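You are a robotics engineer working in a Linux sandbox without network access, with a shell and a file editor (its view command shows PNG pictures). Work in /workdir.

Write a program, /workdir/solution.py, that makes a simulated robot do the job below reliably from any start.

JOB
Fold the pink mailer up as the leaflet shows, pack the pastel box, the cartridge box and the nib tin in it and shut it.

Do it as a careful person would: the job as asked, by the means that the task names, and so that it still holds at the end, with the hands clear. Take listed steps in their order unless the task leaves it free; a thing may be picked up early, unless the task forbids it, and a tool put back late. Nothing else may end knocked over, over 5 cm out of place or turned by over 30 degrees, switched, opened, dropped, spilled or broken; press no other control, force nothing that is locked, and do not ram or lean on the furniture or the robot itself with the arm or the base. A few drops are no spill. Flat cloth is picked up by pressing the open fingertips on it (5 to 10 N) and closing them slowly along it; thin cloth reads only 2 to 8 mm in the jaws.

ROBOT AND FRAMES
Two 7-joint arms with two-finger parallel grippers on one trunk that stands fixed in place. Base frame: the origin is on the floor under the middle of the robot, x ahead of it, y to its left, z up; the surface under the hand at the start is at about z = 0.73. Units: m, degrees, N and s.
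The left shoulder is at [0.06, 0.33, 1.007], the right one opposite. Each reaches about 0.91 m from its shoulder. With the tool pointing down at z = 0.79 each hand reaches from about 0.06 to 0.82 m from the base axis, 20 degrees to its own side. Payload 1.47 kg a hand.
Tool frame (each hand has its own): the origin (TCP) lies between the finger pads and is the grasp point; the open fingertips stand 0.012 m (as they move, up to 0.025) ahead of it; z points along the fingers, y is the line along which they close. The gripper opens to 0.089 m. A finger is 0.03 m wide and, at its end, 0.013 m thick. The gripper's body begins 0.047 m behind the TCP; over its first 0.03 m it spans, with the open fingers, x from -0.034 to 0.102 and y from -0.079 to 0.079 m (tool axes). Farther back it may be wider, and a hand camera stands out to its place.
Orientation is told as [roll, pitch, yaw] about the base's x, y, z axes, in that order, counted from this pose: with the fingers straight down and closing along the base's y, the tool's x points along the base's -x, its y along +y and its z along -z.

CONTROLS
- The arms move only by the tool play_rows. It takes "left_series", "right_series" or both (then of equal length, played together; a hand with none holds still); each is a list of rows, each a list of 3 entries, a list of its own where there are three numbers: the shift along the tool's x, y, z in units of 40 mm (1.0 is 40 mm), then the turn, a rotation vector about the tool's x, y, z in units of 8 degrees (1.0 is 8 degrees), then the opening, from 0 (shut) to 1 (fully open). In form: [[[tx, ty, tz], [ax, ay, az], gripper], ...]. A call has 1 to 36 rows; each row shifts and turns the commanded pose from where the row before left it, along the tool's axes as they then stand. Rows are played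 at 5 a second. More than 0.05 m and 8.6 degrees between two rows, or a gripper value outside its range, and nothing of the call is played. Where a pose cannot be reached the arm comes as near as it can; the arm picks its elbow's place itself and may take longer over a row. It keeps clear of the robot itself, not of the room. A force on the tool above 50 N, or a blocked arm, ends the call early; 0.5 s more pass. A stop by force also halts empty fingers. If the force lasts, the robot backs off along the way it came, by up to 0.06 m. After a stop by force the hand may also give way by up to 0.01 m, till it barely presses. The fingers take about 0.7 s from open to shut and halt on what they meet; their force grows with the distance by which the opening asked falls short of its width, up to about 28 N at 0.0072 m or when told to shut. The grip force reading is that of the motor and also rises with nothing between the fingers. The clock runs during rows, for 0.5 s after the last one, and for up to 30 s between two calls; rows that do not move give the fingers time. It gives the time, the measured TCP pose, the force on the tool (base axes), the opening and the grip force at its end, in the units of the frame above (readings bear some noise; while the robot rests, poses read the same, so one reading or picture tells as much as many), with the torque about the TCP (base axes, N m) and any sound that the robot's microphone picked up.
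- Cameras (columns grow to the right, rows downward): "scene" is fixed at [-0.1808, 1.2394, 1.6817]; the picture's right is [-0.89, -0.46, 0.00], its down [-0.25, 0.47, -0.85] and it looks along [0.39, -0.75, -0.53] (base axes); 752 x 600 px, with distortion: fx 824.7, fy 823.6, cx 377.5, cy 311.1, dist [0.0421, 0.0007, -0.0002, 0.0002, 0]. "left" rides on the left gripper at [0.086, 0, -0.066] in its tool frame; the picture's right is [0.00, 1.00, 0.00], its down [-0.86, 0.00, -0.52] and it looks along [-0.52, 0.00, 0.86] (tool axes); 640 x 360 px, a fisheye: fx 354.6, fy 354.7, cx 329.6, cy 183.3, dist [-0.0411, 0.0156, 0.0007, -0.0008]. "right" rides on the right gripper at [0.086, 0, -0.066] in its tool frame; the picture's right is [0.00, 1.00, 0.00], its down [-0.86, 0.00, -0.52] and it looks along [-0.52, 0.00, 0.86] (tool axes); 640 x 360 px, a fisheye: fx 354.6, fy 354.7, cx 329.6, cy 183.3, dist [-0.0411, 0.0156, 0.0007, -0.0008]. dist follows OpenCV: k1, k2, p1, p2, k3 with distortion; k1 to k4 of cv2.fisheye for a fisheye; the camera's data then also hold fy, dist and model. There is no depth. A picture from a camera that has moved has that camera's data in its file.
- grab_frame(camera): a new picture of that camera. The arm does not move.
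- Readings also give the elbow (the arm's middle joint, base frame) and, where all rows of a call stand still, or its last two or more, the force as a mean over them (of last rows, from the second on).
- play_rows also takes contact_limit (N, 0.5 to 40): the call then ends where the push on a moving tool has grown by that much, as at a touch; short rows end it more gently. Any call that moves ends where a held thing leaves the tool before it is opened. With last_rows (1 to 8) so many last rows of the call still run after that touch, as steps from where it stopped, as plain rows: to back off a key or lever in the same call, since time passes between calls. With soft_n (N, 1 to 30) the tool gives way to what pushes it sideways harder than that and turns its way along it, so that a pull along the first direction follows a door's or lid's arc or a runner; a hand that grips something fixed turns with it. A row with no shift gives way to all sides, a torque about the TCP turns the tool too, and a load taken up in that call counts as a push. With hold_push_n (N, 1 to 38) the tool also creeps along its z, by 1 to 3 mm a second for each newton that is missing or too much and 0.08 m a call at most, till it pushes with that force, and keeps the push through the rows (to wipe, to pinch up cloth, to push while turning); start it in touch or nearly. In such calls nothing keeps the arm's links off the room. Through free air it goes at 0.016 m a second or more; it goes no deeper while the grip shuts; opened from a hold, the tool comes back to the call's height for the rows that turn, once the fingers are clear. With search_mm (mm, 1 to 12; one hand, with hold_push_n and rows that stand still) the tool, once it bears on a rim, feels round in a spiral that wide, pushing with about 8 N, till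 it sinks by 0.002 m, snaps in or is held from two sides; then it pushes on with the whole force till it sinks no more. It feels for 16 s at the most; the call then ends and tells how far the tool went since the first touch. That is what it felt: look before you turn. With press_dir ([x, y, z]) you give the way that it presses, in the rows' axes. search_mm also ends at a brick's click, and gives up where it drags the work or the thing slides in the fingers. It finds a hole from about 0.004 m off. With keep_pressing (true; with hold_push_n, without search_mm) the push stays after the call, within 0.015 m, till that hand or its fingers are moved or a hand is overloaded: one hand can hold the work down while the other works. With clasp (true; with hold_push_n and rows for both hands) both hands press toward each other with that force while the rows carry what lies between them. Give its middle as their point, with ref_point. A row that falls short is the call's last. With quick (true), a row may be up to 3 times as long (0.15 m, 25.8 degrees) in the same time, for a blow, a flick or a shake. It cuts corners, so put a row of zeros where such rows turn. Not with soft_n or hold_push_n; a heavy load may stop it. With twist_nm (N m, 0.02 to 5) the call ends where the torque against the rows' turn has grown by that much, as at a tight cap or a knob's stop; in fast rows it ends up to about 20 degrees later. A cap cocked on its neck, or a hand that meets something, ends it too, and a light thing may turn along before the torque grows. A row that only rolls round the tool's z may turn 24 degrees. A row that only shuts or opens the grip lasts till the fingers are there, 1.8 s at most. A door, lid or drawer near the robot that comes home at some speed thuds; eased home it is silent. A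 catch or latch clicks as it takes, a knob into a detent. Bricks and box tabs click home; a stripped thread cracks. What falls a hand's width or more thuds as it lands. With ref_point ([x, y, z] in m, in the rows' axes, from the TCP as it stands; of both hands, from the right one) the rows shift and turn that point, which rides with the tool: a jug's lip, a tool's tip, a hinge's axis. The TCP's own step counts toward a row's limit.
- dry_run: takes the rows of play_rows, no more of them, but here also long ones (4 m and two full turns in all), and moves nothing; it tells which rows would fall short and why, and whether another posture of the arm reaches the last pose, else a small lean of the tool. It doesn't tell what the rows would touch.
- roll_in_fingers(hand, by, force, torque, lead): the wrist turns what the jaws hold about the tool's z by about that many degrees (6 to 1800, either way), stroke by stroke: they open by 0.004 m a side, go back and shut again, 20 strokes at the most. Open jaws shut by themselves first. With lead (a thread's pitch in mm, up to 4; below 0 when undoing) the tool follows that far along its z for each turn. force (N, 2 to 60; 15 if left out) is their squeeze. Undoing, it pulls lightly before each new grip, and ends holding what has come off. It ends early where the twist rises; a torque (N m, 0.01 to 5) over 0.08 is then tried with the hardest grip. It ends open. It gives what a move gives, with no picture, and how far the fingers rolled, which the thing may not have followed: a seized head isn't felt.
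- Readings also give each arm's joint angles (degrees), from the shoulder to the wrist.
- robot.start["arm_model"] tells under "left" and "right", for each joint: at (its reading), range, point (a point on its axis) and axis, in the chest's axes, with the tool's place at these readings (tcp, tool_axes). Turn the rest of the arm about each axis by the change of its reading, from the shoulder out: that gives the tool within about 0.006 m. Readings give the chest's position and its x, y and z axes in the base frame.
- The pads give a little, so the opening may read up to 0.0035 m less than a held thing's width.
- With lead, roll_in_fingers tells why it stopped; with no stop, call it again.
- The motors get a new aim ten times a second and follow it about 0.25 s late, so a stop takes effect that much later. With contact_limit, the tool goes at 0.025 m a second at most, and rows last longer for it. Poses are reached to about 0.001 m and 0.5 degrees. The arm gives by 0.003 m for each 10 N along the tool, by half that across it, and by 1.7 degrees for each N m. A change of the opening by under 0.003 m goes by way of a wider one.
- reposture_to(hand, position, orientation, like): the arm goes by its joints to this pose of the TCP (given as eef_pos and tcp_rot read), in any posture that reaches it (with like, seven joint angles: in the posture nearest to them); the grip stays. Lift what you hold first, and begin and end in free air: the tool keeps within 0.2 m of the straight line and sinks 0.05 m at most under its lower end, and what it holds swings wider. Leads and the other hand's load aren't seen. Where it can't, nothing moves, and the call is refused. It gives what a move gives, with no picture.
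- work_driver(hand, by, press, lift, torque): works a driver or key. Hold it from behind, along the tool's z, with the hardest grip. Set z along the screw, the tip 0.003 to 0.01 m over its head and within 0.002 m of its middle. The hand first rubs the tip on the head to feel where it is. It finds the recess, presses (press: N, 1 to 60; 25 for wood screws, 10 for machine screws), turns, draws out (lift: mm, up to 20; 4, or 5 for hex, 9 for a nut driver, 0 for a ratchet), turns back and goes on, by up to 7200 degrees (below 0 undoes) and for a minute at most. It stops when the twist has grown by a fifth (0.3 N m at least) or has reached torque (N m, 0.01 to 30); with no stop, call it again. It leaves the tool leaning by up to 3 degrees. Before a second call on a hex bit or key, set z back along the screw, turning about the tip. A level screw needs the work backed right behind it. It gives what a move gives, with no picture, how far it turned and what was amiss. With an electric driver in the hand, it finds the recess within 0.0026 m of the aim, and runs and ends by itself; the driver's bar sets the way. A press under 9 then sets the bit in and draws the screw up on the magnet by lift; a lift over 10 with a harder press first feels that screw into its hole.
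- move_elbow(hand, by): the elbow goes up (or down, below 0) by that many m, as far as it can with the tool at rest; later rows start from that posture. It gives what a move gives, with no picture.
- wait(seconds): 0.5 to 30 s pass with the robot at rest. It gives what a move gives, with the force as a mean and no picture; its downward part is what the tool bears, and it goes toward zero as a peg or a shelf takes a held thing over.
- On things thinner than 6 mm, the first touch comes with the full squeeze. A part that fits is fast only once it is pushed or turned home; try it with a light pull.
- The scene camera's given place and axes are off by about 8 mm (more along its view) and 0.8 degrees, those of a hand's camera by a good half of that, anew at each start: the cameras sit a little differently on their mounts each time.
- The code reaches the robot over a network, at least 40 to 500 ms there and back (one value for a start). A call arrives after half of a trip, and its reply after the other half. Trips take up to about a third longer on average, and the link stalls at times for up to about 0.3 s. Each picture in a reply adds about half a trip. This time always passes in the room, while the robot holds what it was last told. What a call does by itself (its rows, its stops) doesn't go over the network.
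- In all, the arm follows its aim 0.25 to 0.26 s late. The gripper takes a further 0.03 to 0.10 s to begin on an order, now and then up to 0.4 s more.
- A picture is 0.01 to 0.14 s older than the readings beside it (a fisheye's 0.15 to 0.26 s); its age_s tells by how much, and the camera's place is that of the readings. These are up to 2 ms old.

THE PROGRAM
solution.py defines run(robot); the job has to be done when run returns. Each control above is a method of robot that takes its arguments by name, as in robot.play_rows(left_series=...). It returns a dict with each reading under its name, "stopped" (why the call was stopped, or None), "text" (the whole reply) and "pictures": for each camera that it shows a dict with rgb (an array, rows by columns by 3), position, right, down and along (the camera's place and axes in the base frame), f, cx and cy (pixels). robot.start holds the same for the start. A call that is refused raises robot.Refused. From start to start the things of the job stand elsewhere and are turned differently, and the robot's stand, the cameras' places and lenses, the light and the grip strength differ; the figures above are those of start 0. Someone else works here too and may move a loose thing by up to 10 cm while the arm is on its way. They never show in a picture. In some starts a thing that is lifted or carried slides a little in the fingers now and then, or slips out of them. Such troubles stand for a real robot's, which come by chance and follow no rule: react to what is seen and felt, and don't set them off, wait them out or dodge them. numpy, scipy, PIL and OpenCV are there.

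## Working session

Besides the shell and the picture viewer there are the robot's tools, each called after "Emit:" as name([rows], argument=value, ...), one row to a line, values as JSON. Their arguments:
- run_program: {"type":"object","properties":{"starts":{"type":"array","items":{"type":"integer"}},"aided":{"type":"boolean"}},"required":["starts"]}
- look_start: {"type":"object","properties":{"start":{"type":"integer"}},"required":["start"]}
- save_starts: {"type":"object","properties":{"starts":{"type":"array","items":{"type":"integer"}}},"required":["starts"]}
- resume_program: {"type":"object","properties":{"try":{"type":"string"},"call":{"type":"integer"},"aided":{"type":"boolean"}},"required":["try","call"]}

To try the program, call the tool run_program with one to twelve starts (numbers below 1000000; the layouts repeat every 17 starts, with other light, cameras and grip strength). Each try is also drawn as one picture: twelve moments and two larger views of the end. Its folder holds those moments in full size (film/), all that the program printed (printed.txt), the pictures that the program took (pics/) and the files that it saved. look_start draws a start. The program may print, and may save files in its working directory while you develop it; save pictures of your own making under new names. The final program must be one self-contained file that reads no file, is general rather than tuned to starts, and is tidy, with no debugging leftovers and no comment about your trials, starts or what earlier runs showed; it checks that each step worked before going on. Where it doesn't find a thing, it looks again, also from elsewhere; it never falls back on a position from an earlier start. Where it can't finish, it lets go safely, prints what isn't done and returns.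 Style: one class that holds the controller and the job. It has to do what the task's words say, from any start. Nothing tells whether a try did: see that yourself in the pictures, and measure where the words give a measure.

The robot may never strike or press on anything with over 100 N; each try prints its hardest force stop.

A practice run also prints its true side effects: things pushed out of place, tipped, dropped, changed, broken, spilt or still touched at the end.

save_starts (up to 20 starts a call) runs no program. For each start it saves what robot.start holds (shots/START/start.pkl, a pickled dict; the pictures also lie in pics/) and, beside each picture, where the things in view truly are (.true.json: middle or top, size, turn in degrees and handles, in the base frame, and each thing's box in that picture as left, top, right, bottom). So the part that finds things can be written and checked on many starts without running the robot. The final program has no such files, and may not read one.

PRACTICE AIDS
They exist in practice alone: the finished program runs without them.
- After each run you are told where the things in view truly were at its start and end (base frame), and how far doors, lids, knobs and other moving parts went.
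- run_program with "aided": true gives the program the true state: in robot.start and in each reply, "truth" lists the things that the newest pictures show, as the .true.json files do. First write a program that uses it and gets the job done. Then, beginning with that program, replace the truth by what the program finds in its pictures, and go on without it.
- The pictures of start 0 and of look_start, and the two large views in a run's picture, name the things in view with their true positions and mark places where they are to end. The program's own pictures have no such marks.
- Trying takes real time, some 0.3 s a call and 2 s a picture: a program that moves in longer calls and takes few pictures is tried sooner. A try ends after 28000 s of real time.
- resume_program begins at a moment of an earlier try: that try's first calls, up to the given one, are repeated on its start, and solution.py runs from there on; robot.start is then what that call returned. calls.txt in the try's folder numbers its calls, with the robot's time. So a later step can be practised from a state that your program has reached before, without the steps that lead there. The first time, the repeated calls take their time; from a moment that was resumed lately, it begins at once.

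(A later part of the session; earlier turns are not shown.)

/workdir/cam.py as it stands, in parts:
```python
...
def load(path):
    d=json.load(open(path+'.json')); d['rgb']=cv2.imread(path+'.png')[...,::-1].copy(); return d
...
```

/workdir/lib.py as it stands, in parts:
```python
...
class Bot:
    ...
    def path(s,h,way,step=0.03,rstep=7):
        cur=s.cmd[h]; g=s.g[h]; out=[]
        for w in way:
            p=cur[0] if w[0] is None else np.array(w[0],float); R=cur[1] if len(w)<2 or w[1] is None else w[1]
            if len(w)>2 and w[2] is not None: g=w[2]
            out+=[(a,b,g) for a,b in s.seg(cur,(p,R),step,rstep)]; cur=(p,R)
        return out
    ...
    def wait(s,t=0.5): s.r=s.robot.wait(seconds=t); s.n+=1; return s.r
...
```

View /workdir/v/b.png

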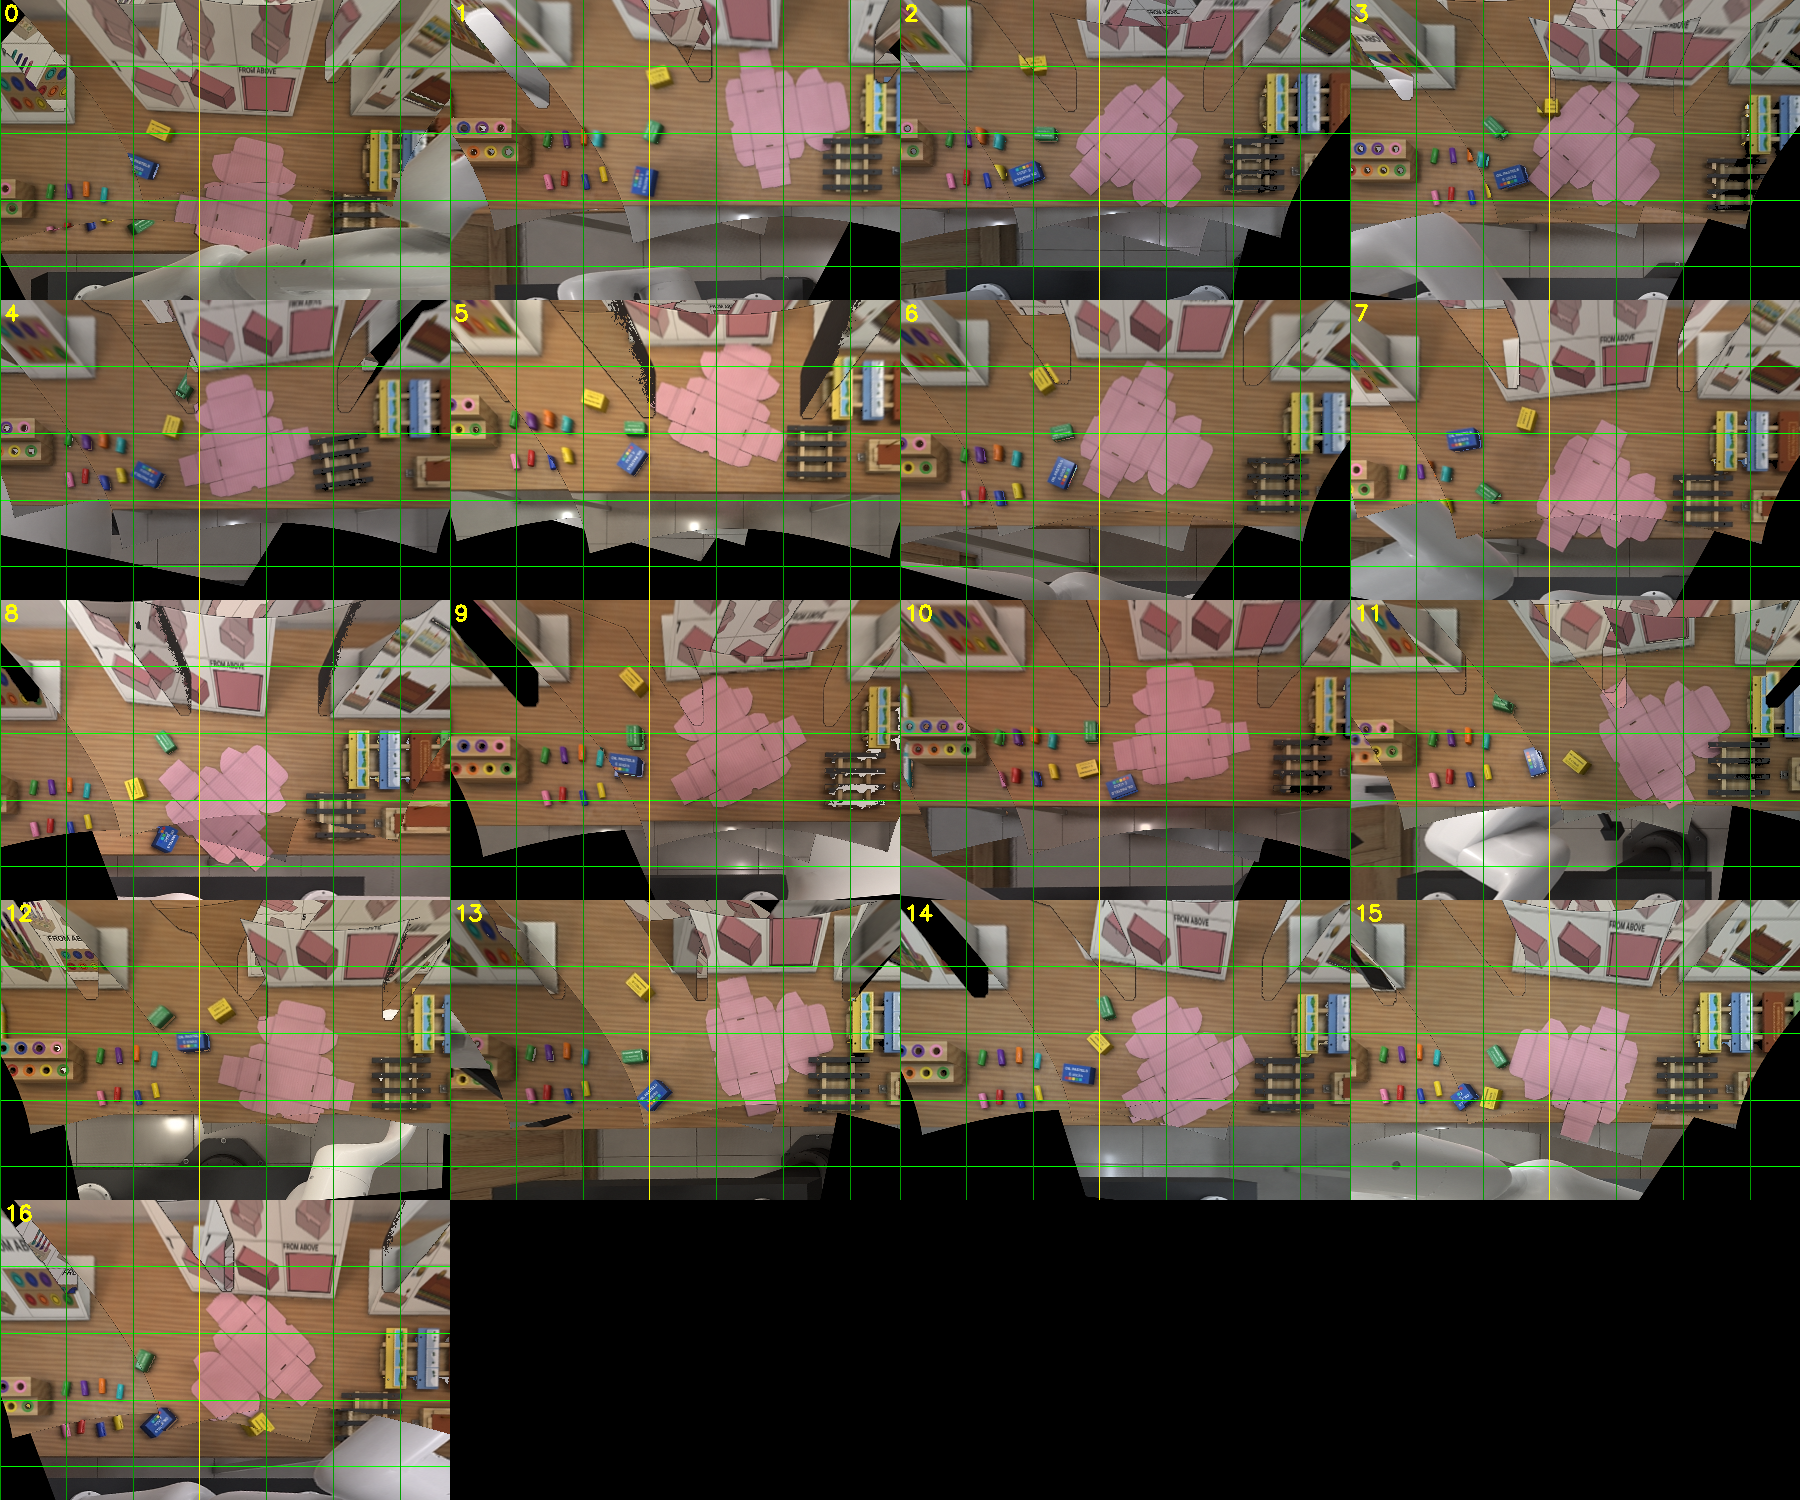

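```bash
cd /workdir; cat > core.py <<'EOF'
import numpy as np
from scipy.spatial.transform import Rotation
np.set_printoptions(precision=1,suppress=True,linewidth=200)
HANDS=('left','right')
OTHER={'left':'right','right':'left'}
FLIP=np.diag([-1.,1,-1])
UP=np.array([0,0,1.])
FULL=88.8
CARD=2.6
SHOULDER={'left':np.array([60.,330]),'right':np.array([60.,-330])}
def vec(*v): return np.array(v,float)
def heading(a): return vec(np.cos(np.radians(a)),np.sin(np.radians(a)),0)
def azimuth(v): return np.degrees(np.arctan2(v[1],v[0]))
def wrap(a): return (a+180)%360-180
def turn(axis,a): return Rotation.from_rotvec(np.asarray(axis,float)*np.radians(a)).as_matrix()
def rotvec(R): return np.degrees(Rotation.from_matrix(R).as_rotvec())
def ahead(gap): return -29.85+np.sqrt(55**2-(gap/2-8.9)**2)
class Pose:
    def __init__(s,p,R,gap): s.p,s.R,s.gap=np.asarray(p,float),R,gap
    def moved(s,d): return Pose(s.p+d,s.R,s.gap)
    def opened(s,gap): return Pose(s.p,s.R,gap)
    @property
    def tip(s): return s.p+s.R[:,2]*ahead(max(s.gap,0))
class Frame:
    def __init__(s,origin,yaw,mirror=1):
        s.origin,s.yaw,s.mirror=np.asarray(origin,float),yaw,mirror
        s.A=turn(UP,yaw)@np.diag([mirror,1.,1])
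    def point(s,*p): return s.origin+s.A@vec(*p)
    def local(s,p): return (np.asarray(p)-s.origin)@s.A
    def way(s,a): return s.A@heading(a)
    def sub(s,x,y,a): return Frame(s.point(x,y,0),azimuth(s.way(a)))
    def pose(s,x,y,z,cam,lean=0,to=0,ref=(0,0),gap=0):
        c=s.way(cam); tilt=turn(np.cross(UP,s.way(to)),lean)
        R=tilt@np.stack([c,np.cross(-UP,c),-UP],1)
        return Pose(s.point(x,y,z)-tilt@s.way(ref[0])*ref[1]-R[:,2]*ahead(gap),R,gap)
class Arms:
    def __init__(s,robot):
        s.robot=robot; s.reply=robot.start; s.heard=''
        if 'left_eef_pos' not in s.reply: s.reply=robot.wait(seconds=0.5)
        s.aim={h:s.measured(h) for h in HANDS}
        for h in HANDS:
            if s.aim[h].gap<1: s.aim[h].gap=0
    def measured(s,h):
        r=s.reply
        return Pose(1000*vec(*r[h+'_eef_pos']),Rotation.from_euler('xyz',r[h+'_tcp_rot'],degrees=True).as_matrix()@FLIP,1000*r[h+'_finger_gap'])
    def force(s,h): return vec(*s.reply.get(h+'_mean force',s.reply[h+'_contact_force']))
    def between(s,a,b,step,swing):
        rv=rotvec(a.R.T@b.R)
        n=int(max(1,np.ceil(np.linalg.norm(b.p-a.p)/step-1e-6),np.ceil(np.linalg.norm(rv)/swing-1e-6)))
        return [Pose(a.p+(b.p-a.p)*k/n,a.R@turn(rv,k/n),b.gap) for k in range(1,n+1)]
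    def route(s,h,poses,step=30,swing=8,rest=0):
        out=[s.aim[h]]
        for q in poses: out+=s.between(out[-1],q,step,swing)
        return out[1:]+[out[-1]]*rest
    def rows(s,h,path):
        out=[]
        for a,b in zip([s.aim[h]]+path,path):
            out.append([(a.R.T@(b.p-a.p)/40).tolist(),(rotvec(a.R.T@b.R)/8).tolist(),float(np.clip(b.gap/FULL,0,1))])
        return out
    def play(s,paths,**kw):
        n=max(map(len,paths.values()))
        paths={h:v+[v[-1]]*(n-len(v)) for h,v in paths.items()}
        for i in range(0,n,36):
            part={h:v[i:i+36] for h,v in paths.items()}
            s.reply=s.robot.play_rows(**{h+'_series':s.rows(h,v) for h,v in part.items()},**kw)
            text=s.reply['text']; short='out of reach' in text or 'short by' in text
            for h,v in part.items():
                s.aim[h]=v[-1]
                if s.reply['stopped'] or (short and h+' hand' in text): s.aim[h]=s.measured(h).opened(v[-1].gap)
            s.log(list(part),kw,short)
            if s.reply['stopped'] or short: return False
        return True
    def move(s,h,*poses,step=30,swing=8,rest=0,**kw): return s.play({h:s.route(h,poses,step,swing,rest)},**kw)
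    def log(s,hs,kw,short):
        notes=[l for l in s.reply['text'].split('\n') if l and not l.startswith(('time','left_','right_','chest','left joints','right joints'))]
        if short or (s.reply['stopped'] and 'contact_limit' not in kw) or any('sound' in l or 'click' in l for l in notes): print('  !',s.reply['time'],' '.join(notes)[:260])
        with open('log.txt','a') as f:
            for h in hs:
                m=s.measured(h); c=s.aim[h]
                f.write(f'{h[0]} t={s.reply["time"]} aim={c.p} err={m.p-c.p} r={rotvec(m.R@c.R.T)} F={s.force(h)} gap={m.gap:.1f} q={[round(v) for v in s.reply[h+"_joint angles"]]} {" ".join(notes)[:150]}\n')
    def upright(s,q,z):
        c=turn(rotvec_to(q.R[:,2],-UP),1)@q.R
        return Pose(vec(*q.tip[:2],z+ahead(q.gap)),c,q.gap)
    def spin(s,h,a,b):
        dead=lambda q:azimuth(SHOULDER[h]-q.p[:2])
        now=wrap(azimuth(a.R[:,0])-dead(a)-180); then=wrap(azimuth(b.R[:,0])-dead(b)-180)
        q7=s.reply[h+'_joint angles'][6]*(1 if h=='left' else 1)
        return then-now+wrap(dead(b)-dead(a))
    def flight(s,h,goal,height):
        a=s.upright(s.aim[h],max(height,s.aim[h].tip[2])).opened(s.aim[h].gap); b=s.upright(goal,max(height,goal.tip[2]))
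        angle=s.spin(h,a,b); n=int(max(1,np.ceil(abs(angle)/22),np.ceil(np.linalg.norm(b.p-a.p)/60)))
        mid=[Pose(a.p+(b.p-a.p)*k/n,turn(UP,angle*k/n)@a.R,goal.gap) for k in range(1,n+1)]
        return s.route(h,[a,a]+mid+[b,goal],step=60,swing=22.5)
    def fly(s,h,goal,height): return s.play({h:s.flight(h,goal,height)},quick=True)
    def press(s,h,force):
        s.move(h,s.aim[h],rest=7,hold_push_n=force,keep_pressing=True,press_dir=(s.aim[h].R.T@-UP).tolist())
        s.held=getattr(s,'held',{}); s.held[h]=True
    def look(s,cam):
        q=s.robot.grab_frame(camera=cam); s.truth={t['name'].replace('pink mailer ',''):t for t in q.get('truth',[])}
        return q['pictures'][cam]
    def angles(s,tag,cam='scene'):
        s.look(cam); t=s.truth; m=t.get('pink mailer')
        print('  ',tag,'t=%.0f'%s.reply['time'],(m['centre'],m['yaw'],m['tilt']) if m else None,' '.join('%s=%d'%(''.join(w[0] for w in k.split()),round(v['now'])) for k,v in sorted(t.items()) if 'now' in v))
def rotvec_to(a,b):
    c=np.cross(a,b); n=np.linalg.norm(c)
    return c/n*np.degrees(np.arctan2(n,a@b)) if n>1e-9 else c
EOF
cat > solution.py <<'EOF'
import sys; sys.path.insert(0,'/workdir')
from core import *
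def run(robot):
    s=Arms(robot)
    M=Frame(vec(354,-115,730),-103.7)
    s.fly('right',M.pose(-28,25,20,90,15,90),900)
    s.move('right',M.pose(-28,25,9,90,15,90),step=4,rest=1)
    m=s.measured('right'); print('before',M.local(m.tip),m.p-s.aim['right'].p)
    s.press('right',20); print('held',M.local(s.measured('right').tip),s.force('right'))
    K=M.sub(-28,-49,-90)
    def peg(u,z): return K.pose(u,0,z,0,2.5,0,(180,15))
    def sh(t):
        m=s.measured('left'); print(t,K.local(m.tip-m.R[:,0]*15),s.force('left')@K.A,s.force('right')@K.A)
    s.fly('left',peg(62,15),900); s.move('left',peg(62,6),step=3); sh('above')
    s.move('left',peg(62,0),peg(59,0),step=2,rest=1); sh('low')
    s.move('left',peg(47,0),step=2,rest=2); sh('push')
    s.move('left',*[peg(47*np.cos(a),1.3+47*np.sin(a)) for a in np.radians(np.arange(0,56,5))],rest=2); sh('55')
    s.angles('lift','right')
EOF
```

```text
(no output)
```

Emit:
resume_program(try="015_start0", call=10, aided=true)

```text
start 0: the program ran to its end; ended at 56 s after 10 calls; force stops 0; side effects: post box is still touched; picture: runs/031_start0/film.png
truly, at the start (base frame, m): pink mailer middle [0.336, -0.126, 0.731], turned -103.0 degrees; pastel box middle [0.499, 0.161, 0.739], turned -111.0 degrees; pink mailer inside top [0.34, -0.126, 0.733], turned -103.0 degrees; cartridge box middle [0.599, 0.105, 0.738], turned -114.0 degrees; nib tin middle [0.302, 0.188, 0.738], turned -58.0 degrees; pink mailer tuck flap middle [0.553, -0.175, 0.731], turned to -0.0 degrees (shut 90.0, open 0.0); pink mailer lid middle [0.484, -0.159, 0.731], turned to -0.0 degrees (shut 90.0, open 0.0); pink mailer right lid wing middle [0.463, -0.254, 0.731], turned to 0.0 degrees (shut 90.0, open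 0.0); pink mailer left lid wing middle [0.506, -0.065, 0.731], turned to 0.0 degrees (shut 90.0, open 0.0); pink mailer back wall middle [0.411, -0.143, 0.731], turned to -0.0 degrees (shut 90.0, open 0.0); mailer leaflet middle [0.752, -0.064, 0.863], turned -92.0 degrees; pink mailer right back ear middle [0.386, -0.246, 0.731], turned to 0.0 degrees (shut 90.0, open 0.0); pink mailer left back ear middle [0.433, -0.039, 0.731], turned to 0.0 degrees (shut 90.0, open 0.0); teal art marker cap middle [0.42, 0.289, 0.74], turned 82.0 degrees; yellow art marker cap middle [0.328, 0.286, 0.74], turned 102.0 degrees; pink mailer right outer wall middle [0.31, -0.239, 0.731], turned to -0.0 degrees (shut 90.0, open 0.0)
truly, at the end (base frame, m): pink mailer middle [0.364, -0.116, 0.731], turned -102.0 degrees; pastel box middle [0.499, 0.161, 0.739], turned -111.0 degrees; pink mailer inside top [0.368, -0.117, 0.733], turned -102.0 degrees; cartridge box middle [0.599, 0.105, 0.738], turned -114.0 degrees; nib tin middle [0.302, 0.188, 0.738], turned -58.0 degrees; pink mailer back wall middle [0.439, -0.132, 0.732], turned to 0.2 degrees (shut 90.0, open 0.0); pink mailer front wall middle [0.29, -0.1, 0.737], turned to 12.3 degrees (shut 90.0, open 0.0); pink mailer left back ear middle [0.459, -0.028, 0.732], turned to 0.1 degrees (shut 90.0, open 0.0); pink mailer left outer wall middle [0.388, -0.002, 0.732], turned to 1.0 degrees (shut 90.0, open 0.0); pink mailer left front ear middle [0.313, 0.003, 0.737], turned to 0.0 degrees (shut 90.0, open 0.0); pink mailer lid middle [0.512, -0.148, 0.732], turned to 0.1 degrees (shut 90.0, open 0.0); pink mailer left wall top middle [0.394, 0.028, 0.732], turned to -0.0 degrees (shut 90.0, open 0.0); pink mailer left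 lid wing middle [0.532, -0.053, 0.732], turned to 0.0 degrees (shut 90.0, open 0.0); pink mailer right back ear middle [0.415, -0.235, 0.732], turned to 0.1 degrees (shut 90.0, open 0.0); pink mailer right front ear middle [0.269, -0.204, 0.737], turned to 0.0 degrees (shut 90.0, open 0.0); pink mailer right outer wall middle [0.339, -0.229, 0.732], turned to 0.8 degrees (shut 90.0, open 0.0)
truly, parts that move: pink mailer tuck flap turns from 90 (shut) to 0 (open) degrees: -0 at the start, -0 to -0 on the way, -0 at the end; pink mailer lid turns from 90 (shut) to 0 (open) degrees: -0 at the start, -0 to 0.1 on the way, 0.1 at the end; pink mailer right lid wing turns from 90 (shut) to 0 (open) degrees: 0 at the start, 0 to 0 on the way, 0 at the end; pink mailer left lid wing turns from 90 (shut) to 0 (open) degrees: 0 at the start, 0 to 0 on the way, 0 at the end; pink mailer back wall turns from 90 (shut) to 0 (open) degrees: -0 at the start, -0 to 0.2 on the way, 0.2 at the end; pink mailer right back ear turns from 90 (shut) to 0 (open) degrees: 0 at the start, 0 to 0.1 on the way, 0.1 at the end; pink mailer left back ear turns from 90 (shut) to 0 (open) degrees: 0 at the start, 0 to 0.1 on the way, 0.1 at the end; pink mailer right outer wall turns from 90 (shut) to 0 (open) degrees: -0 at the start, -0 to 0.8 on the way, 0.8 at the end
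before [-26.1  27.7  13.2] [ 2.2 -2.5  4.2]
held [-26.8  27.9   6.4] [-6.1 -3.2 17.1]
  ! 31.4 left hand out of reach, approached as far as the arm can: row 8 (row 8: the arm would meet the other arm; short by 0.047 m and 2.0 degrees)
above [62.6  4.1  5.9] [ 0.7 -0.4  0.2] [ 4.8  3.1 20.5]
low [60.3  4.2  1.3] [ 0.2 -0.1 -1.2] [ 3.3  4.7 20.8]
push [51.5  4.2  0.8] [ 8.8 -1.   5.1] [ 0.5  2.8 19.5]
55 [27.2  4.3 40.2] [3.2 0.1 0.8] [-7.   1.3 19.9]
   lift t=56 ([0.364, -0.116, 0.731], -102.0, 0) bw=0 fw=12 lbe=0 lfe=0 llw=0 low=1 lwt=0 l=0 rbe=0 rfe=0 row=1
```

```bash
cd /workdir; cat runs/031_start0/log.txt | cut -c1-190; cat > solution.py <<'EOF'
import sys; sys.path.insert(0,'/workdir')
from core import *
def run(robot):
    s=Arms(robot)
    M=Frame(vec(354,-115,730),-103.7)
    def e(t,h='right'): m=s.measured(h); print(t,s.reply['time'],m.p-s.aim[h].p,end=' | ')
    for tgt in (M.pose(-28,25,20,90,15,90),M.pose(150,0,30,0,25,0)):
        s.fly('right',tgt,900); e('fly')
        for i in range(3): s.reply=robot.wait(seconds=1); e('wait')
        for i in range(2): s.move('right',s.aim['right'],rest=4); e('rest')
        for d in (vec(0,0,-3),vec(0,0,3),vec(3,0,0),vec(-3,0,0),vec(0,0,-0.5),vec(0,0,-0.5),vec(0,0,-0.5)):
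            s.move('right',s.aim['right'].moved(d),step=1); e(d)
        print()
EOF
```

```text
r t=24.1 aim=[391.1 -95.2 773.6] err=[ 3.4 -2.2  6.7] r=[-0.   0.3 -0.3] F=[ 0.4 -0.7  0.3] gap=0.0 q=[-106, -21, 135, 130, 33, 51, 20] 
r t=25.7 aim=[391.1 -95.2 762.6] err=[ 2.2 -2.5  4.2] r=[ 0.   0.2 -0.2] F=[ 0.9 -0.5  0.2] gap=0.0 q=[-108, -22, 138, 130, 34, 50, 18] 
r t=28.2 aim=[391.1 -95.2 762.6] err=[ 2.6 -1.9 -2.6] r=[ 0.   0.2 -0.2] F=[-6.1 -3.2 17.1] gap=0.0 q=[-108, -24, 138, 130, 36, 49, 17] 
l t=31.4 aim=[263.9 -21.7 942. ] err=[0. 0. 0.] r=[0. 0. 0.] F=[-0.1 -0.5  0. ] gap=0.0 q=[53, -10, 6, 132, 1, 58, -133] left hand out of reach, approached as far as the arm can: row 8 (row 
l t=41.2 aim=[248.6 -42.3 837.9] err=[-0.4 -2.8  0.3] r=[0.1 0.1 0.2] F=[-0.6 -0.5 -0.2] gap=0.0 q=[-31, -36, 92, 135, 46, 52, -162] 
l t=47.7 aim=[237.2 -57.7 759.7] err=[-1.5 -3.9 -0. ] r=[-0.1  0.1  0.2] F=[-0.6  0.6  0.2] gap=0.0 q=[-43, -40, 112, 134, 57, 42, -167] 
l t=49.7 aim=[240.1 -58.4 753.7] err=[-2.2 -3.8  1.4] r=[-0.1  0.1  0.2] F=[-0.2  0.2 -1.2] gap=0.0 q=[-45, -41, 114, 134, 58, 42, -168] 
l t=52.2 aim=[251.8 -61.3 753.7] err=[-5.2 -3.1  1. ] r=[0.1 0.6 0.1] F=[-8.3  3.   5.1] gap=0.0 q=[-47, -41, 114, 132, 58, 43, -168] 
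l t=55.8 aim=[271.2 -66.  793.5] err=[-1.3 -4.1  0.4] r=[-0.  -0.1 -0. ] F=[-3.1  0.7  0.8] gap=0.0 q=[-46, -39, 108, 130, 52, 47, -166] 
```

Emit:
resume_program(try="015_start0", call=10, aided=true)

```text
start 0: the program ran to its end; ended at 65 s after 26 calls; force stops 0; side effects: none; picture: runs/032_start0/film.png
truly, at the start (base frame, m): pink mailer middle [0.336, -0.126, 0.731], turned -103.0 degrees; pastel box middle [0.499, 0.161, 0.739], turned -111.0 degrees; pink mailer inside top [0.34, -0.126, 0.733], turned -103.0 degrees; cartridge box middle [0.599, 0.105, 0.738], turned -114.0 degrees; nib tin middle [0.302, 0.188, 0.738], turned -58.0 degrees; pink mailer tuck flap middle [0.553, -0.175, 0.731], turned to -0.0 degrees (shut 90.0, open 0.0); pink mailer lid middle [0.484, -0.159, 0.731], turned to -0.0 degrees (shut 90.0, open 0.0); pink mailer right lid wing middle [0.463, -0.254, 0.731], turned to 0.0 degrees (shut 90.0, open 0.0); pink mailer left lid wing middle [0.506, -0.065, 0.731], turned to 0.0 degrees (shut 90.0, open 0.0); pink mailer back wall middle [0.411, -0.143, 0.731], turned to -0.0 degrees (shut 90.0, open 0.0); mailer leaflet middle [0.752, -0.064, 0.863], turned -92.0 degrees; pink mailer right back ear middle [0.386, -0.246, 0.731], turned to 0.0 degrees (shut 90.0, open 0.0); pink mailer left back ear middle [0.433, -0.039, 0.731], turned to 0.0 degrees (shut 90.0, open 0.0); teal art marker cap middle [0.42, 0.289, 0.74], turned 82.0 degrees; yellow art marker cap middle [0.328, 0.286, 0.74], turned 102.0 degrees; pink mailer right outer wall middle [0.31, -0.239, 0.731], turned to -0.0 degrees (shut 90.0, open 0.0)
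truly, at the end (base frame, m): pink mailer middle [0.353, -0.115, 0.732], turned -104.0 degrees; pastel box middle [0.499, 0.161, 0.739], turned -111.0 degrees; pink mailer inside top [0.357, -0.116, 0.733], turned -104.0 degrees; cartridge box middle [0.599, 0.105, 0.738], turned -114.0 degrees; nib tin middle [0.302, 0.188, 0.738], turned -58.0 degrees; pink mailer right wall top middle [0.319, -0.258, 0.732], turned to -0.0 degrees (shut 90.0, open 0.0); pink mailer right inner wall middle [0.312, -0.287, 0.732], turned to -0.0 degrees (shut 90.0, open 0.0); pink mailer right outer wall middle [0.326, -0.228, 0.732], turned to 0.1 degrees (shut 90.0, open 0.0); pink mailer right back ear middle [0.401, -0.236, 0.732], turned to 0.0 degrees (shut 90.0, open 0.0); pink mailer right front ear middle [0.255, -0.201, 0.732], turned to 0.0 degrees (shut 90.0, open 0.0); pink mailer right lid wing middle [0.478, -0.245, 0.732], turned to 0.1 degrees (shut 90.0, open 0.0); album spacer middle [0.326, -0.445, 0.747], turned -90.0 degrees; album spacer middle [0.282, -0.445, 0.747], turned -90.0 degrees; pink mailer back wall middle [0.428, -0.133, 0.731], turned to 0.0 degrees (shut 90.0, open 0.0); album spacer middle [0.37, -0.445, 0.747], turned -90.0 degrees; spacer rest middle [0.348, -0.445, 0.738], turned 0.0 degrees
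truly, parts that move: pink mailer tuck flap turns from 90 (shut) to 0 (open) degrees: -0 at the start, -0 to -0 on the way, -0 at the end; pink mailer lid turns from 90 (shut) to 0 (open) degrees: -0 at the start, -0 to -0 on the way, 0 at the end; pink mailer right lid wing turns from 90 (shut) to 0 (open) degrees: 0 at the start, 0 to 0.1 on the way, 0.1 at the end; pink mailer left lid wing turns from 90 (shut) to 0 (open) degrees: 0 at the start, 0 to 0 on the way, 0 at the end; pink mailer back wall turns from 90 (shut) to 0 (open) degrees: -0 at the start, -0 to -0 on the way, 0 at the end; pink mailer right back ear turns from 90 (shut) to 0 (open) degrees: 0 at the start, 0 to 0 on the way, 0 at the end; pink mailer left back ear turns from 90 (shut) to 0 (open) degrees: 0 at the start, 0 to 0 on the way, 0 at the end; pink mailer right outer wall turns from 90 (shut) to 0 (open) degrees: -0 at the start, -0 to 0.1 on the way, 0.1 at the end
fly 24.1 [ 3.4 -2.2  6.7] | wait 25.9 [ 2.3 -1.9  6.1] | wait 27.8 [ 2.3 -1.9  6.1] | wait 29.6 [ 2.3 -1.9  6.1] | rest 31.4 [ 2.3 -1.9  6.1] | rest 33.3 [ 2.3 -1.9  6.1] | [ 0.  0. -3.] 34.8 [ 2.2 -1.8  4.7] | [0. 0. 3.] 36.2 [ 1.8 -2.1  4.1] | [3. 0. 0.] 37.6 [ 1.  -1.3  3.6] | [-3.  0.  0.] 39.1 [ 2.9 -1.5  3.4] | [ 0.   0.  -0.5] 40.1 [ 1.7 -1.5  4.1] | [ 0.   0.  -0.5] 41.2 [ 2.8 -1.1  3.7] | [ 0.   0.  -0.5] 42.3 [ 2.7 -1.2  4.2] | 
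  ! 46.4 right hand out of reach, approached as far as the arm can: row 13 (row 13: the arm would meet the robot's body; short by 0.035 m and 6.0 degrees)
fly 46.4 [0. 0. 0.] | wait 48.3 [0.3 0.  0.1] | wait 50.2 [0.3 0.  0.1] | wait 52.0 [0.3 0.  0.1] | rest 54.0 [0.3 0.  0.1] | rest 55.8 [0.3 0.  0.1] | [ 0.  0. -3.] 57.2 [-1.3 -0.1  0.2] | [0. 0. 3.] 58.7 [-2.7  0.4 -0.1] | [3. 0. 0.] 60.1 [-2.5  0.6  0. ] | [-3.  0.  0.] 61.7 [-2.5  0.4 -0.9] | [ 0.   0.  -0.5] 62.7 [-3.   1.3 -1. ] | [ 0.   0.  -0.5] 63.8 [-2.9  1.3 -0.2] | [ 0.   0.  -0.5] 64.9 [-2.5  0.4 -1.1] |
```

```bash
cd /workdir; cat runs/032_start0/log.txt | cut -c1-150 | sed -n '1p;11p'; cat > kin.py <<'EOF'
from core import *
class Chain:
    def __init__(s,start,h):
        m=start['arm_model'][h]; C=vec(*start['chest position']); A=np.array(start['chest axes']).T
        s.at=vec(*m['at']); s.range=np.array(m['range']); s.point=1000*(C+np.array(m['point'])@A.T); s.axis=np.array(m['axis'])@A.T
        s.axis/=np.linalg.norm(s.axis,axis=1)[:,None]
        s.tcp=1000*(C+A@m['tcp']); s.R=A@np.array(m['tool_axes']).T
    def forward(s,q):
        R,t,pts,axes=np.eye(3),np.zeros(3),[],[]
        for p,a,d in zip(s.point,s.axis,q-s.at):
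            pts.append(R@p+t); axes.append(R@a); T=turn(a,d); t=t+R@(p-T@p); R=R@T
        return R@s.tcp+t,R@s.R,np.array(pts),np.array(axes)
    def inverse(s,goal,q,q3=0):
        q=np.array(q,float); q[2]=q3; free=[0,1,3,4,5,6]
        for _ in range(60):
            p,R,pts,axes=s.forward(q)
            e=np.r_[goal.p-p,4*rotvec(goal.R@R.T)]
            if np.abs(e).max()<0.05: return q
            J=np.r_[np.radians(np.cross(axes,p-pts)).T,4*axes.T][:,free]
            d=np.linalg.solve(J.T@J+0.05*np.eye(6),J.T@e); q[free]+=d*min(1,20/np.abs(d).max())
        return None
if __name__=='__main__':
    import pickle
    for i in range(17):
        st=pickle.load(open(f'shots/{i}/start.pkl','rb'))
        print(i,[(np.round(vec(*st[h+'_eef_pos'])*1000).astype(int).tolist(),round(st[h+'_tcp_rot'][2]),np.round(st[h+'_joint angles']).astype(int).tolist()) for h in HANDS],st['chest position'],st['chest axes'][0]) if i<8 else 0
    st=pickle.load(open('shots/0/start.pkl','rb')); C={h:Chain(st,h) for h in HANDS}
    print(C['left'].forward(vec(37,15,1,138,8,25,18))[:2],C['right'].forward(vec(-106,-21,135,130,33,51,20))[0])
    B=Frame(vec(0,0,730),0)
    for h,sg in (('left',1),('right',-1)):
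        for x,y in ((350,-100),(450,-100),(550,-100),(750,-100),(450,100),(450,-300)):
            q=C[h].inverse(B.pose(x,y,10,0),vec(30,10,0,130,0,30,0)); print(h,x,y,q)
EOF
python3 kin.py
```

```text
r t=24.1 aim=[391.1 -95.2 773.6] err=[ 3.4 -2.2  6.7] r=[-0.   0.3 -0.3] F=[ 0.4 -0.7  0.3] gap=0.0 q=[-106, -21, 135, 130, 33, 51, 20] 
r t=46.4 aim=[ 320.2 -269.9  820.4] err=[0. 0. 0.] r=[0. 0. 0.] F=[ 0.9 -0.6 -0.5] gap=0.0 q=[-149, 33, 143, 174, -2, 30, 104] right hand out of reach
0 [([422, 189, 1044], 0, [39, -18, -15, 122, -5, 76, -154]), ([535, -180, 977], 0, [-56, 39, 92, 107, -40, 78, -134])] [-0.0001, -0.0, 1.007] [1.0, 0.0004, 0.0]
1 [([455, 86, 1002], 0, [28, -2, 3, 114, 0, 69, -148]), ([430, -409, 1073], 0, [-71, -31, 45, 118, 21, 85, 148])] [-0.0, -0.0, 1.007] [1.0, 0.0004, 0.0]
2 [([408, 220, 1072], 0, [52, -26, -27, 121, -12, 82, -151]), ([445, -128, 992], 0, [42, -8, -13, 121, -2, 66, -151])] [0.0, 0.0, 1.0071] [1.0, 0.0, 0.0]
3 [([452, 208, 1030], 0, [74, -21, -48, 120, -16, 75, -149]), ([466, -194, 974], 0, [78, -15, -55, 124, -13, 65, -151])] [-0.0002, -0.0, 1.0068] [1.0, 0.0004, 0.0]
4 [([489, 215, 968], 0, [98, -23, -75, 121, -24, 67, -146]), ([413, -210, 1058], 0, [79, -34, -46, 121, -24, 84, -139])] [0.0001, -0.0001, 1.007] [1.0, 0.0004, 0.0]
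5 [([429, 174, 1025], 0, [39, -16, -14, 123, -4, 72, -154]), ([394, -242, 1041], 0, [75, -41, -44, 128, -27, 84, -138])] [0.0001, -0.0, 1.0069] [1.0, 0.0004, 0.0]
6 [([412, 211, 1029], 0, [72, -30, -43, 127, -21, 77, -142]), ([446, -125, 1045], 0, [43, -9, -14, 113, -2, 75, -150])] [0.0001, -0.0, 1.0069] [1.0, 0.0, 0.0]
7 [([492, 207, 994], 0, [99, -22, -74, 117, -23, 71, -146]), ([437, -152, 1046], 0, [83, -20, -50, 116, -16, 78, -141])] [0.0, 0.0001, 1.0071] [1.0, 0.0004, 0.0]
(array([399.9,  57.2, 762.7]), array([[ 1. , -0.2, -0. ],
       [-0.2, -1. , -0.1],
       [ 0. ,  0.1, -1. ]])) [ 400.  -100.1  781.2]
left 350 -100 [ 56.   27.    0.  117.3  -0.   35.7  56. ]
left 450 -100 [ 47.8  36.4   0.  101.1  -0.   42.5  47.8]
left 550 -100 [41.3 49.5  0.  77.9 -0.  52.6 41.3]
left 750 -100 None
left 450 100 [ 30.5  17.8   0.  132.4  -0.   29.8  30.6]
left 450 -300 None
right 350 -100 [ 38.4   6.2   0.  149.8  -0.   24.   38.4]
right 450 -100 [ 30.5  17.8   0.  132.5  -0.   29.8  30.6]
right 550 -100 [ 25.1  30.3   0.  111.7  -0.   38.   25.1]
right 750 -100 None
right 450 100 [ 47.8  36.4   0.  101.2  -0.   42.4  47.8]
right 450 -300 [  4.4   9.2   0.  145.5   0.   25.3   4.4]
```

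```bash
cd /workdir; cat >> core.py <<'EOF'
def _home(s,h,q):
    side=1 if h=='left' else -1
    dead=azimuth(SHOULDER[h]-q.p[:2])
    like=[-side*wrap(dead-180),10,0,120,0,50,side*wrap(azimuth(q.R[:,0])-dead-180)]
    s.reply=s.robot.reposture_to(hand=h,position=(q.p/1000).tolist(),orientation=Rotation.from_matrix(q.R@FLIP).as_euler('xyz',degrees=True).tolist(),like=like)
    s.aim[h]=q.opened(s.aim[h].gap); s.log([h],{},False)
Arms.home=_home
def _settle(s,h,q,step=4):
    s.move(h,q,step=step); s.aim[h]=s.measured(h).opened(q.gap)
Arms.settle=_settle
EOF
cat > solution.py <<'EOF'
import sys; sys.path.insert(0,'/workdir')
from core import *
def run(robot):
    s=Arms(robot); B=Frame(vec(0,0,730),0)
    s.home('left',B.pose(400,250,200,180,gap=FULL)); s.home('right',B.pose(450,-280,200,-90,gap=FULL))
    M=Frame(vec(336,-126,730),-103)
    def wing(M,z,gap): return M.pose(109.5,157.3,z,12.5,gap=gap)
    def sh(t): m=s.measured('right'); print(t,M.local(m.tip),m.p-s.aim['right'].p,'gap %.1f'%m.gap,s.reply['right_finger_force'],s.force('right'),s.reply['time'])
    s.fly('right',wing(M,25,84),880); s.settle('right',wing(M,10,84)); sh('above')
    s.move('right',wing(M,-0.5,84),step=3,rest=1); sh('low')
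    s.move('right',wing(M,0,78),wing(M,0,72),wing(M,0,72).opened(67),rest=3); sh('grip')
    s.angles('grip','right')
    q=s.aim['right']; s.move('right',q.moved(3*UP),step=1); sh('up')
    M2=Frame(vec(390,-90,730),-90)
    q=wing(M2,3,72).opened(67); s.move('right',q,step=10,swing=3); M=M2; sh('moved'); s.angles('moved','right')
    M2=Frame(vec(390,-90,730),-130)
    q=wing(M2,3,72).opened(67); s.move('right',q,step=20,swing=6); M=M2; sh('moved'); s.angles('moved','right')
    M2=Frame(vec(390,-90,730),-90)
    q=wing(M2,3,72).opened(67); s.move('right',q,step=20,swing=6); M=M2; sh('moved'); s.angles('moved','right')
EOF
```

```text
(no output)
```

Emit:
run_program(starts=[0], aided=true)

```text
start 0: the program ran to its end; ended at 26 s after 14 calls; force stops 0; side effects: post box lid is still touched; post box flap is still touched; post box right dust is still touched; picture: runs/033_start0/film.png
truly, at the start (base frame, m): pink mailer middle [0.336, -0.126, 0.731], turned -103.0 degrees; pastel box middle [0.499, 0.161, 0.739], turned -111.0 degrees; pink mailer inside top [0.34, -0.126, 0.733], turned -103.0 degrees; cartridge box middle [0.599, 0.105, 0.738], turned -114.0 degrees; nib tin middle [0.302, 0.188, 0.738], turned -58.0 degrees; pink mailer tuck flap middle [0.553, -0.175, 0.731], turned to -0.0 degrees (shut 90.0, open 0.0); pink mailer lid middle [0.484, -0.159, 0.731], turned to -0.0 degrees (shut 90.0, open 0.0); pink mailer right lid wing middle [0.463, -0.254, 0.731], turned to 0.0 degrees (shut 90.0, open 0.0); pink mailer left lid wing middle [0.506, -0.065, 0.731], turned to 0.0 degrees (shut 90.0, open 0.0); pink mailer back wall middle [0.411, -0.143, 0.731], turned to -0.0 degrees (shut 90.0, open 0.0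); mailer leaflet middle [0.752, -0.064, 0.863], turned -92.0 degrees; pink mailer right back ear middle [0.386, -0.246, 0.731], turned to 0.0 degrees (shut 90.0, open 0.0); pink mailer left back ear middle [0.433, -0.039, 0.731], turned to 0.0 degrees (shut 90.0, open 0.0); teal art marker cap middle [0.42, 0.289, 0.74], turned 82.0 degrees; yellow art marker cap middle [0.328, 0.286, 0.74], turned 102.0 degrees; pink mailer right outer wall middle [0.31, -0.239, 0.731], turned to -0.0 degrees (shut 90.0, open 0.0)
truly, at the end (base frame, m): pink mailer middle [0.35, -0.117, 0.732], turned -92.0 degrees; pastel box middle [0.499, 0.161, 0.739], turned -111.0 degrees; pink mailer inside top [0.354, -0.117, 0.733], turned -92.0 degrees; cartridge box middle [0.599, 0.105, 0.738], turned -114.0 degrees; nib tin middle [0.302, 0.188, 0.738], turned -58.0 degrees; pink mailer right lid wing middle [0.498, -0.22, 0.731], turned to 0.0 degrees (shut 90.0, open 0.0); pink mailer tuck flap middle [0.573, -0.126, 0.731], turned to -0.0 degrees (shut 90.0, open 0.0); pink mailer lid middle [0.502, -0.123, 0.732], turned to -0.0 degrees (shut 90.0, open 0.0); pink mailer right back ear middle [0.421, -0.226, 0.732], turned to 0.1 degrees (shut 90.0, open 0.0); pink mailer back wall middle [0.427, -0.12, 0.732], turned to -0.0 degrees (shut 90.0, open 0.0); pink mailer left lid wing middle [0.506, -0.026, 0.732], turned to 0.0 degrees (shut 90.0, open 0.0); pink mailer right outer wall middle [0.346, -0.233, 0.732], turned to 0.0 degrees (shut 90.0, open 0.0); teal art marker cap middle [0.42, 0.289, 0.74], turned 82.0 degrees; pink mailer right wall top middle [0.344, -0.264, 0.732], turned to -0.0 degrees (shut 90.0, open 0.0); yellow art marker cap middle [0.328, 0.286, 0.74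], turned 102.0 degrees; pink mailer left back ear middle [0.429, -0.014, 0.732], turned to 0.0 degrees (shut 90.0, open 0.0)
truly, parts that move: pink mailer tuck flap turns from 90 (shut) to 0 (open) degrees: -0 at the start, -0 to -0 on the way, -0 at the end; pink mailer lid turns from 90 (shut) to 0 (open) degrees: -0 at the start, -0 to -0 on the way, -0 at the end; pink mailer right lid wing turns from 90 (shut) to 0 (open) degrees: 0 at the start, 0 to 0.1 on the way, 0 at the end; pink mailer left lid wing turns from 90 (shut) to 0 (open) degrees: 0 at the start, 0 to 0 on the way, 0 at the end; pink mailer back wall turns from 90 (shut) to 0 (open) degrees: -0 at the start, -0 to -0 on the way, -0 at the end; pink mailer right back ear turns from 90 (shut) to 0 (open) degrees: 0 at the start, 0 to 0.1 on the way, 0.1 at the end; pink mailer left back ear turns from 90 (shut) to 0 (open) degrees: 0 at the start, 0 to 0 on the way, 0 at the end; pink mailer right outer wall turns from 90 (shut) to 0 (open) degrees: -0 at the start, -0 to -0 on the way, 0 at the end
above [108.4 156.9   9.5] [0. 0. 0.] gap 84.4 0.0 [0.4 0.8 0.8] 10.8
low [111.  157.3   0.4] [-0.3 -1.4  0.7] gap 84.4 0.1 [ 0.9 -0.2 -0.3] 12.7
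grip [110.7 158.1   0.2] [ 0.6 -1.3  1.4] gap 67.5 1.6 [-0.5 -0.1  4.2] 14.8
   grip t=15 ([0.336, -0.125, 0.731], -103.0, 0) bw=0 l=0 rbe=0 riw=0 rlw=0 row=0 rwt=0 tf=0
up [111.4 158.3   3.3] [ 0.6 -2.1  1.7] gap 66.7 0.2 [0.3 0.6 0.4] 16.7
moved [110.7 157.    3. ] [-0.2 -1.2  1.3] gap 67.2 0.5 [-0.7 -2.1  4.2] 19.8
   moved t=20 ([0.348, -0.117, 0.732], -94.0, 0) bw=0 lbe=0 llw=0 l=0 rbe=0 rlw=0 row=0 rwt=0 tf=0
moved [111.9 158.4   3.4] [-0.8 -2.5  1.7] gap 67.2 0.8 [-0.8  1.4  1.5] 22.6
   moved t=23 ([0.347, -0.117, 0.732], -96.0, 0) bw=0 l=0 rbe=0 rfe=0 riw=0 rlw=0 row=0 rwt=0 tf=0
moved [110.  155.7   2.9] [-1.5 -0.5  1.2] gap 67.2 1.1 [-1.9 -2.3  5.4] 25.3
   moved t=25 ([0.35, -0.117, 0.732], -92.0, 0) bw=0 lbe=0 llw=0 l=0 rbe=0 rlw=0 row=0 rwt=0 tf=0
```

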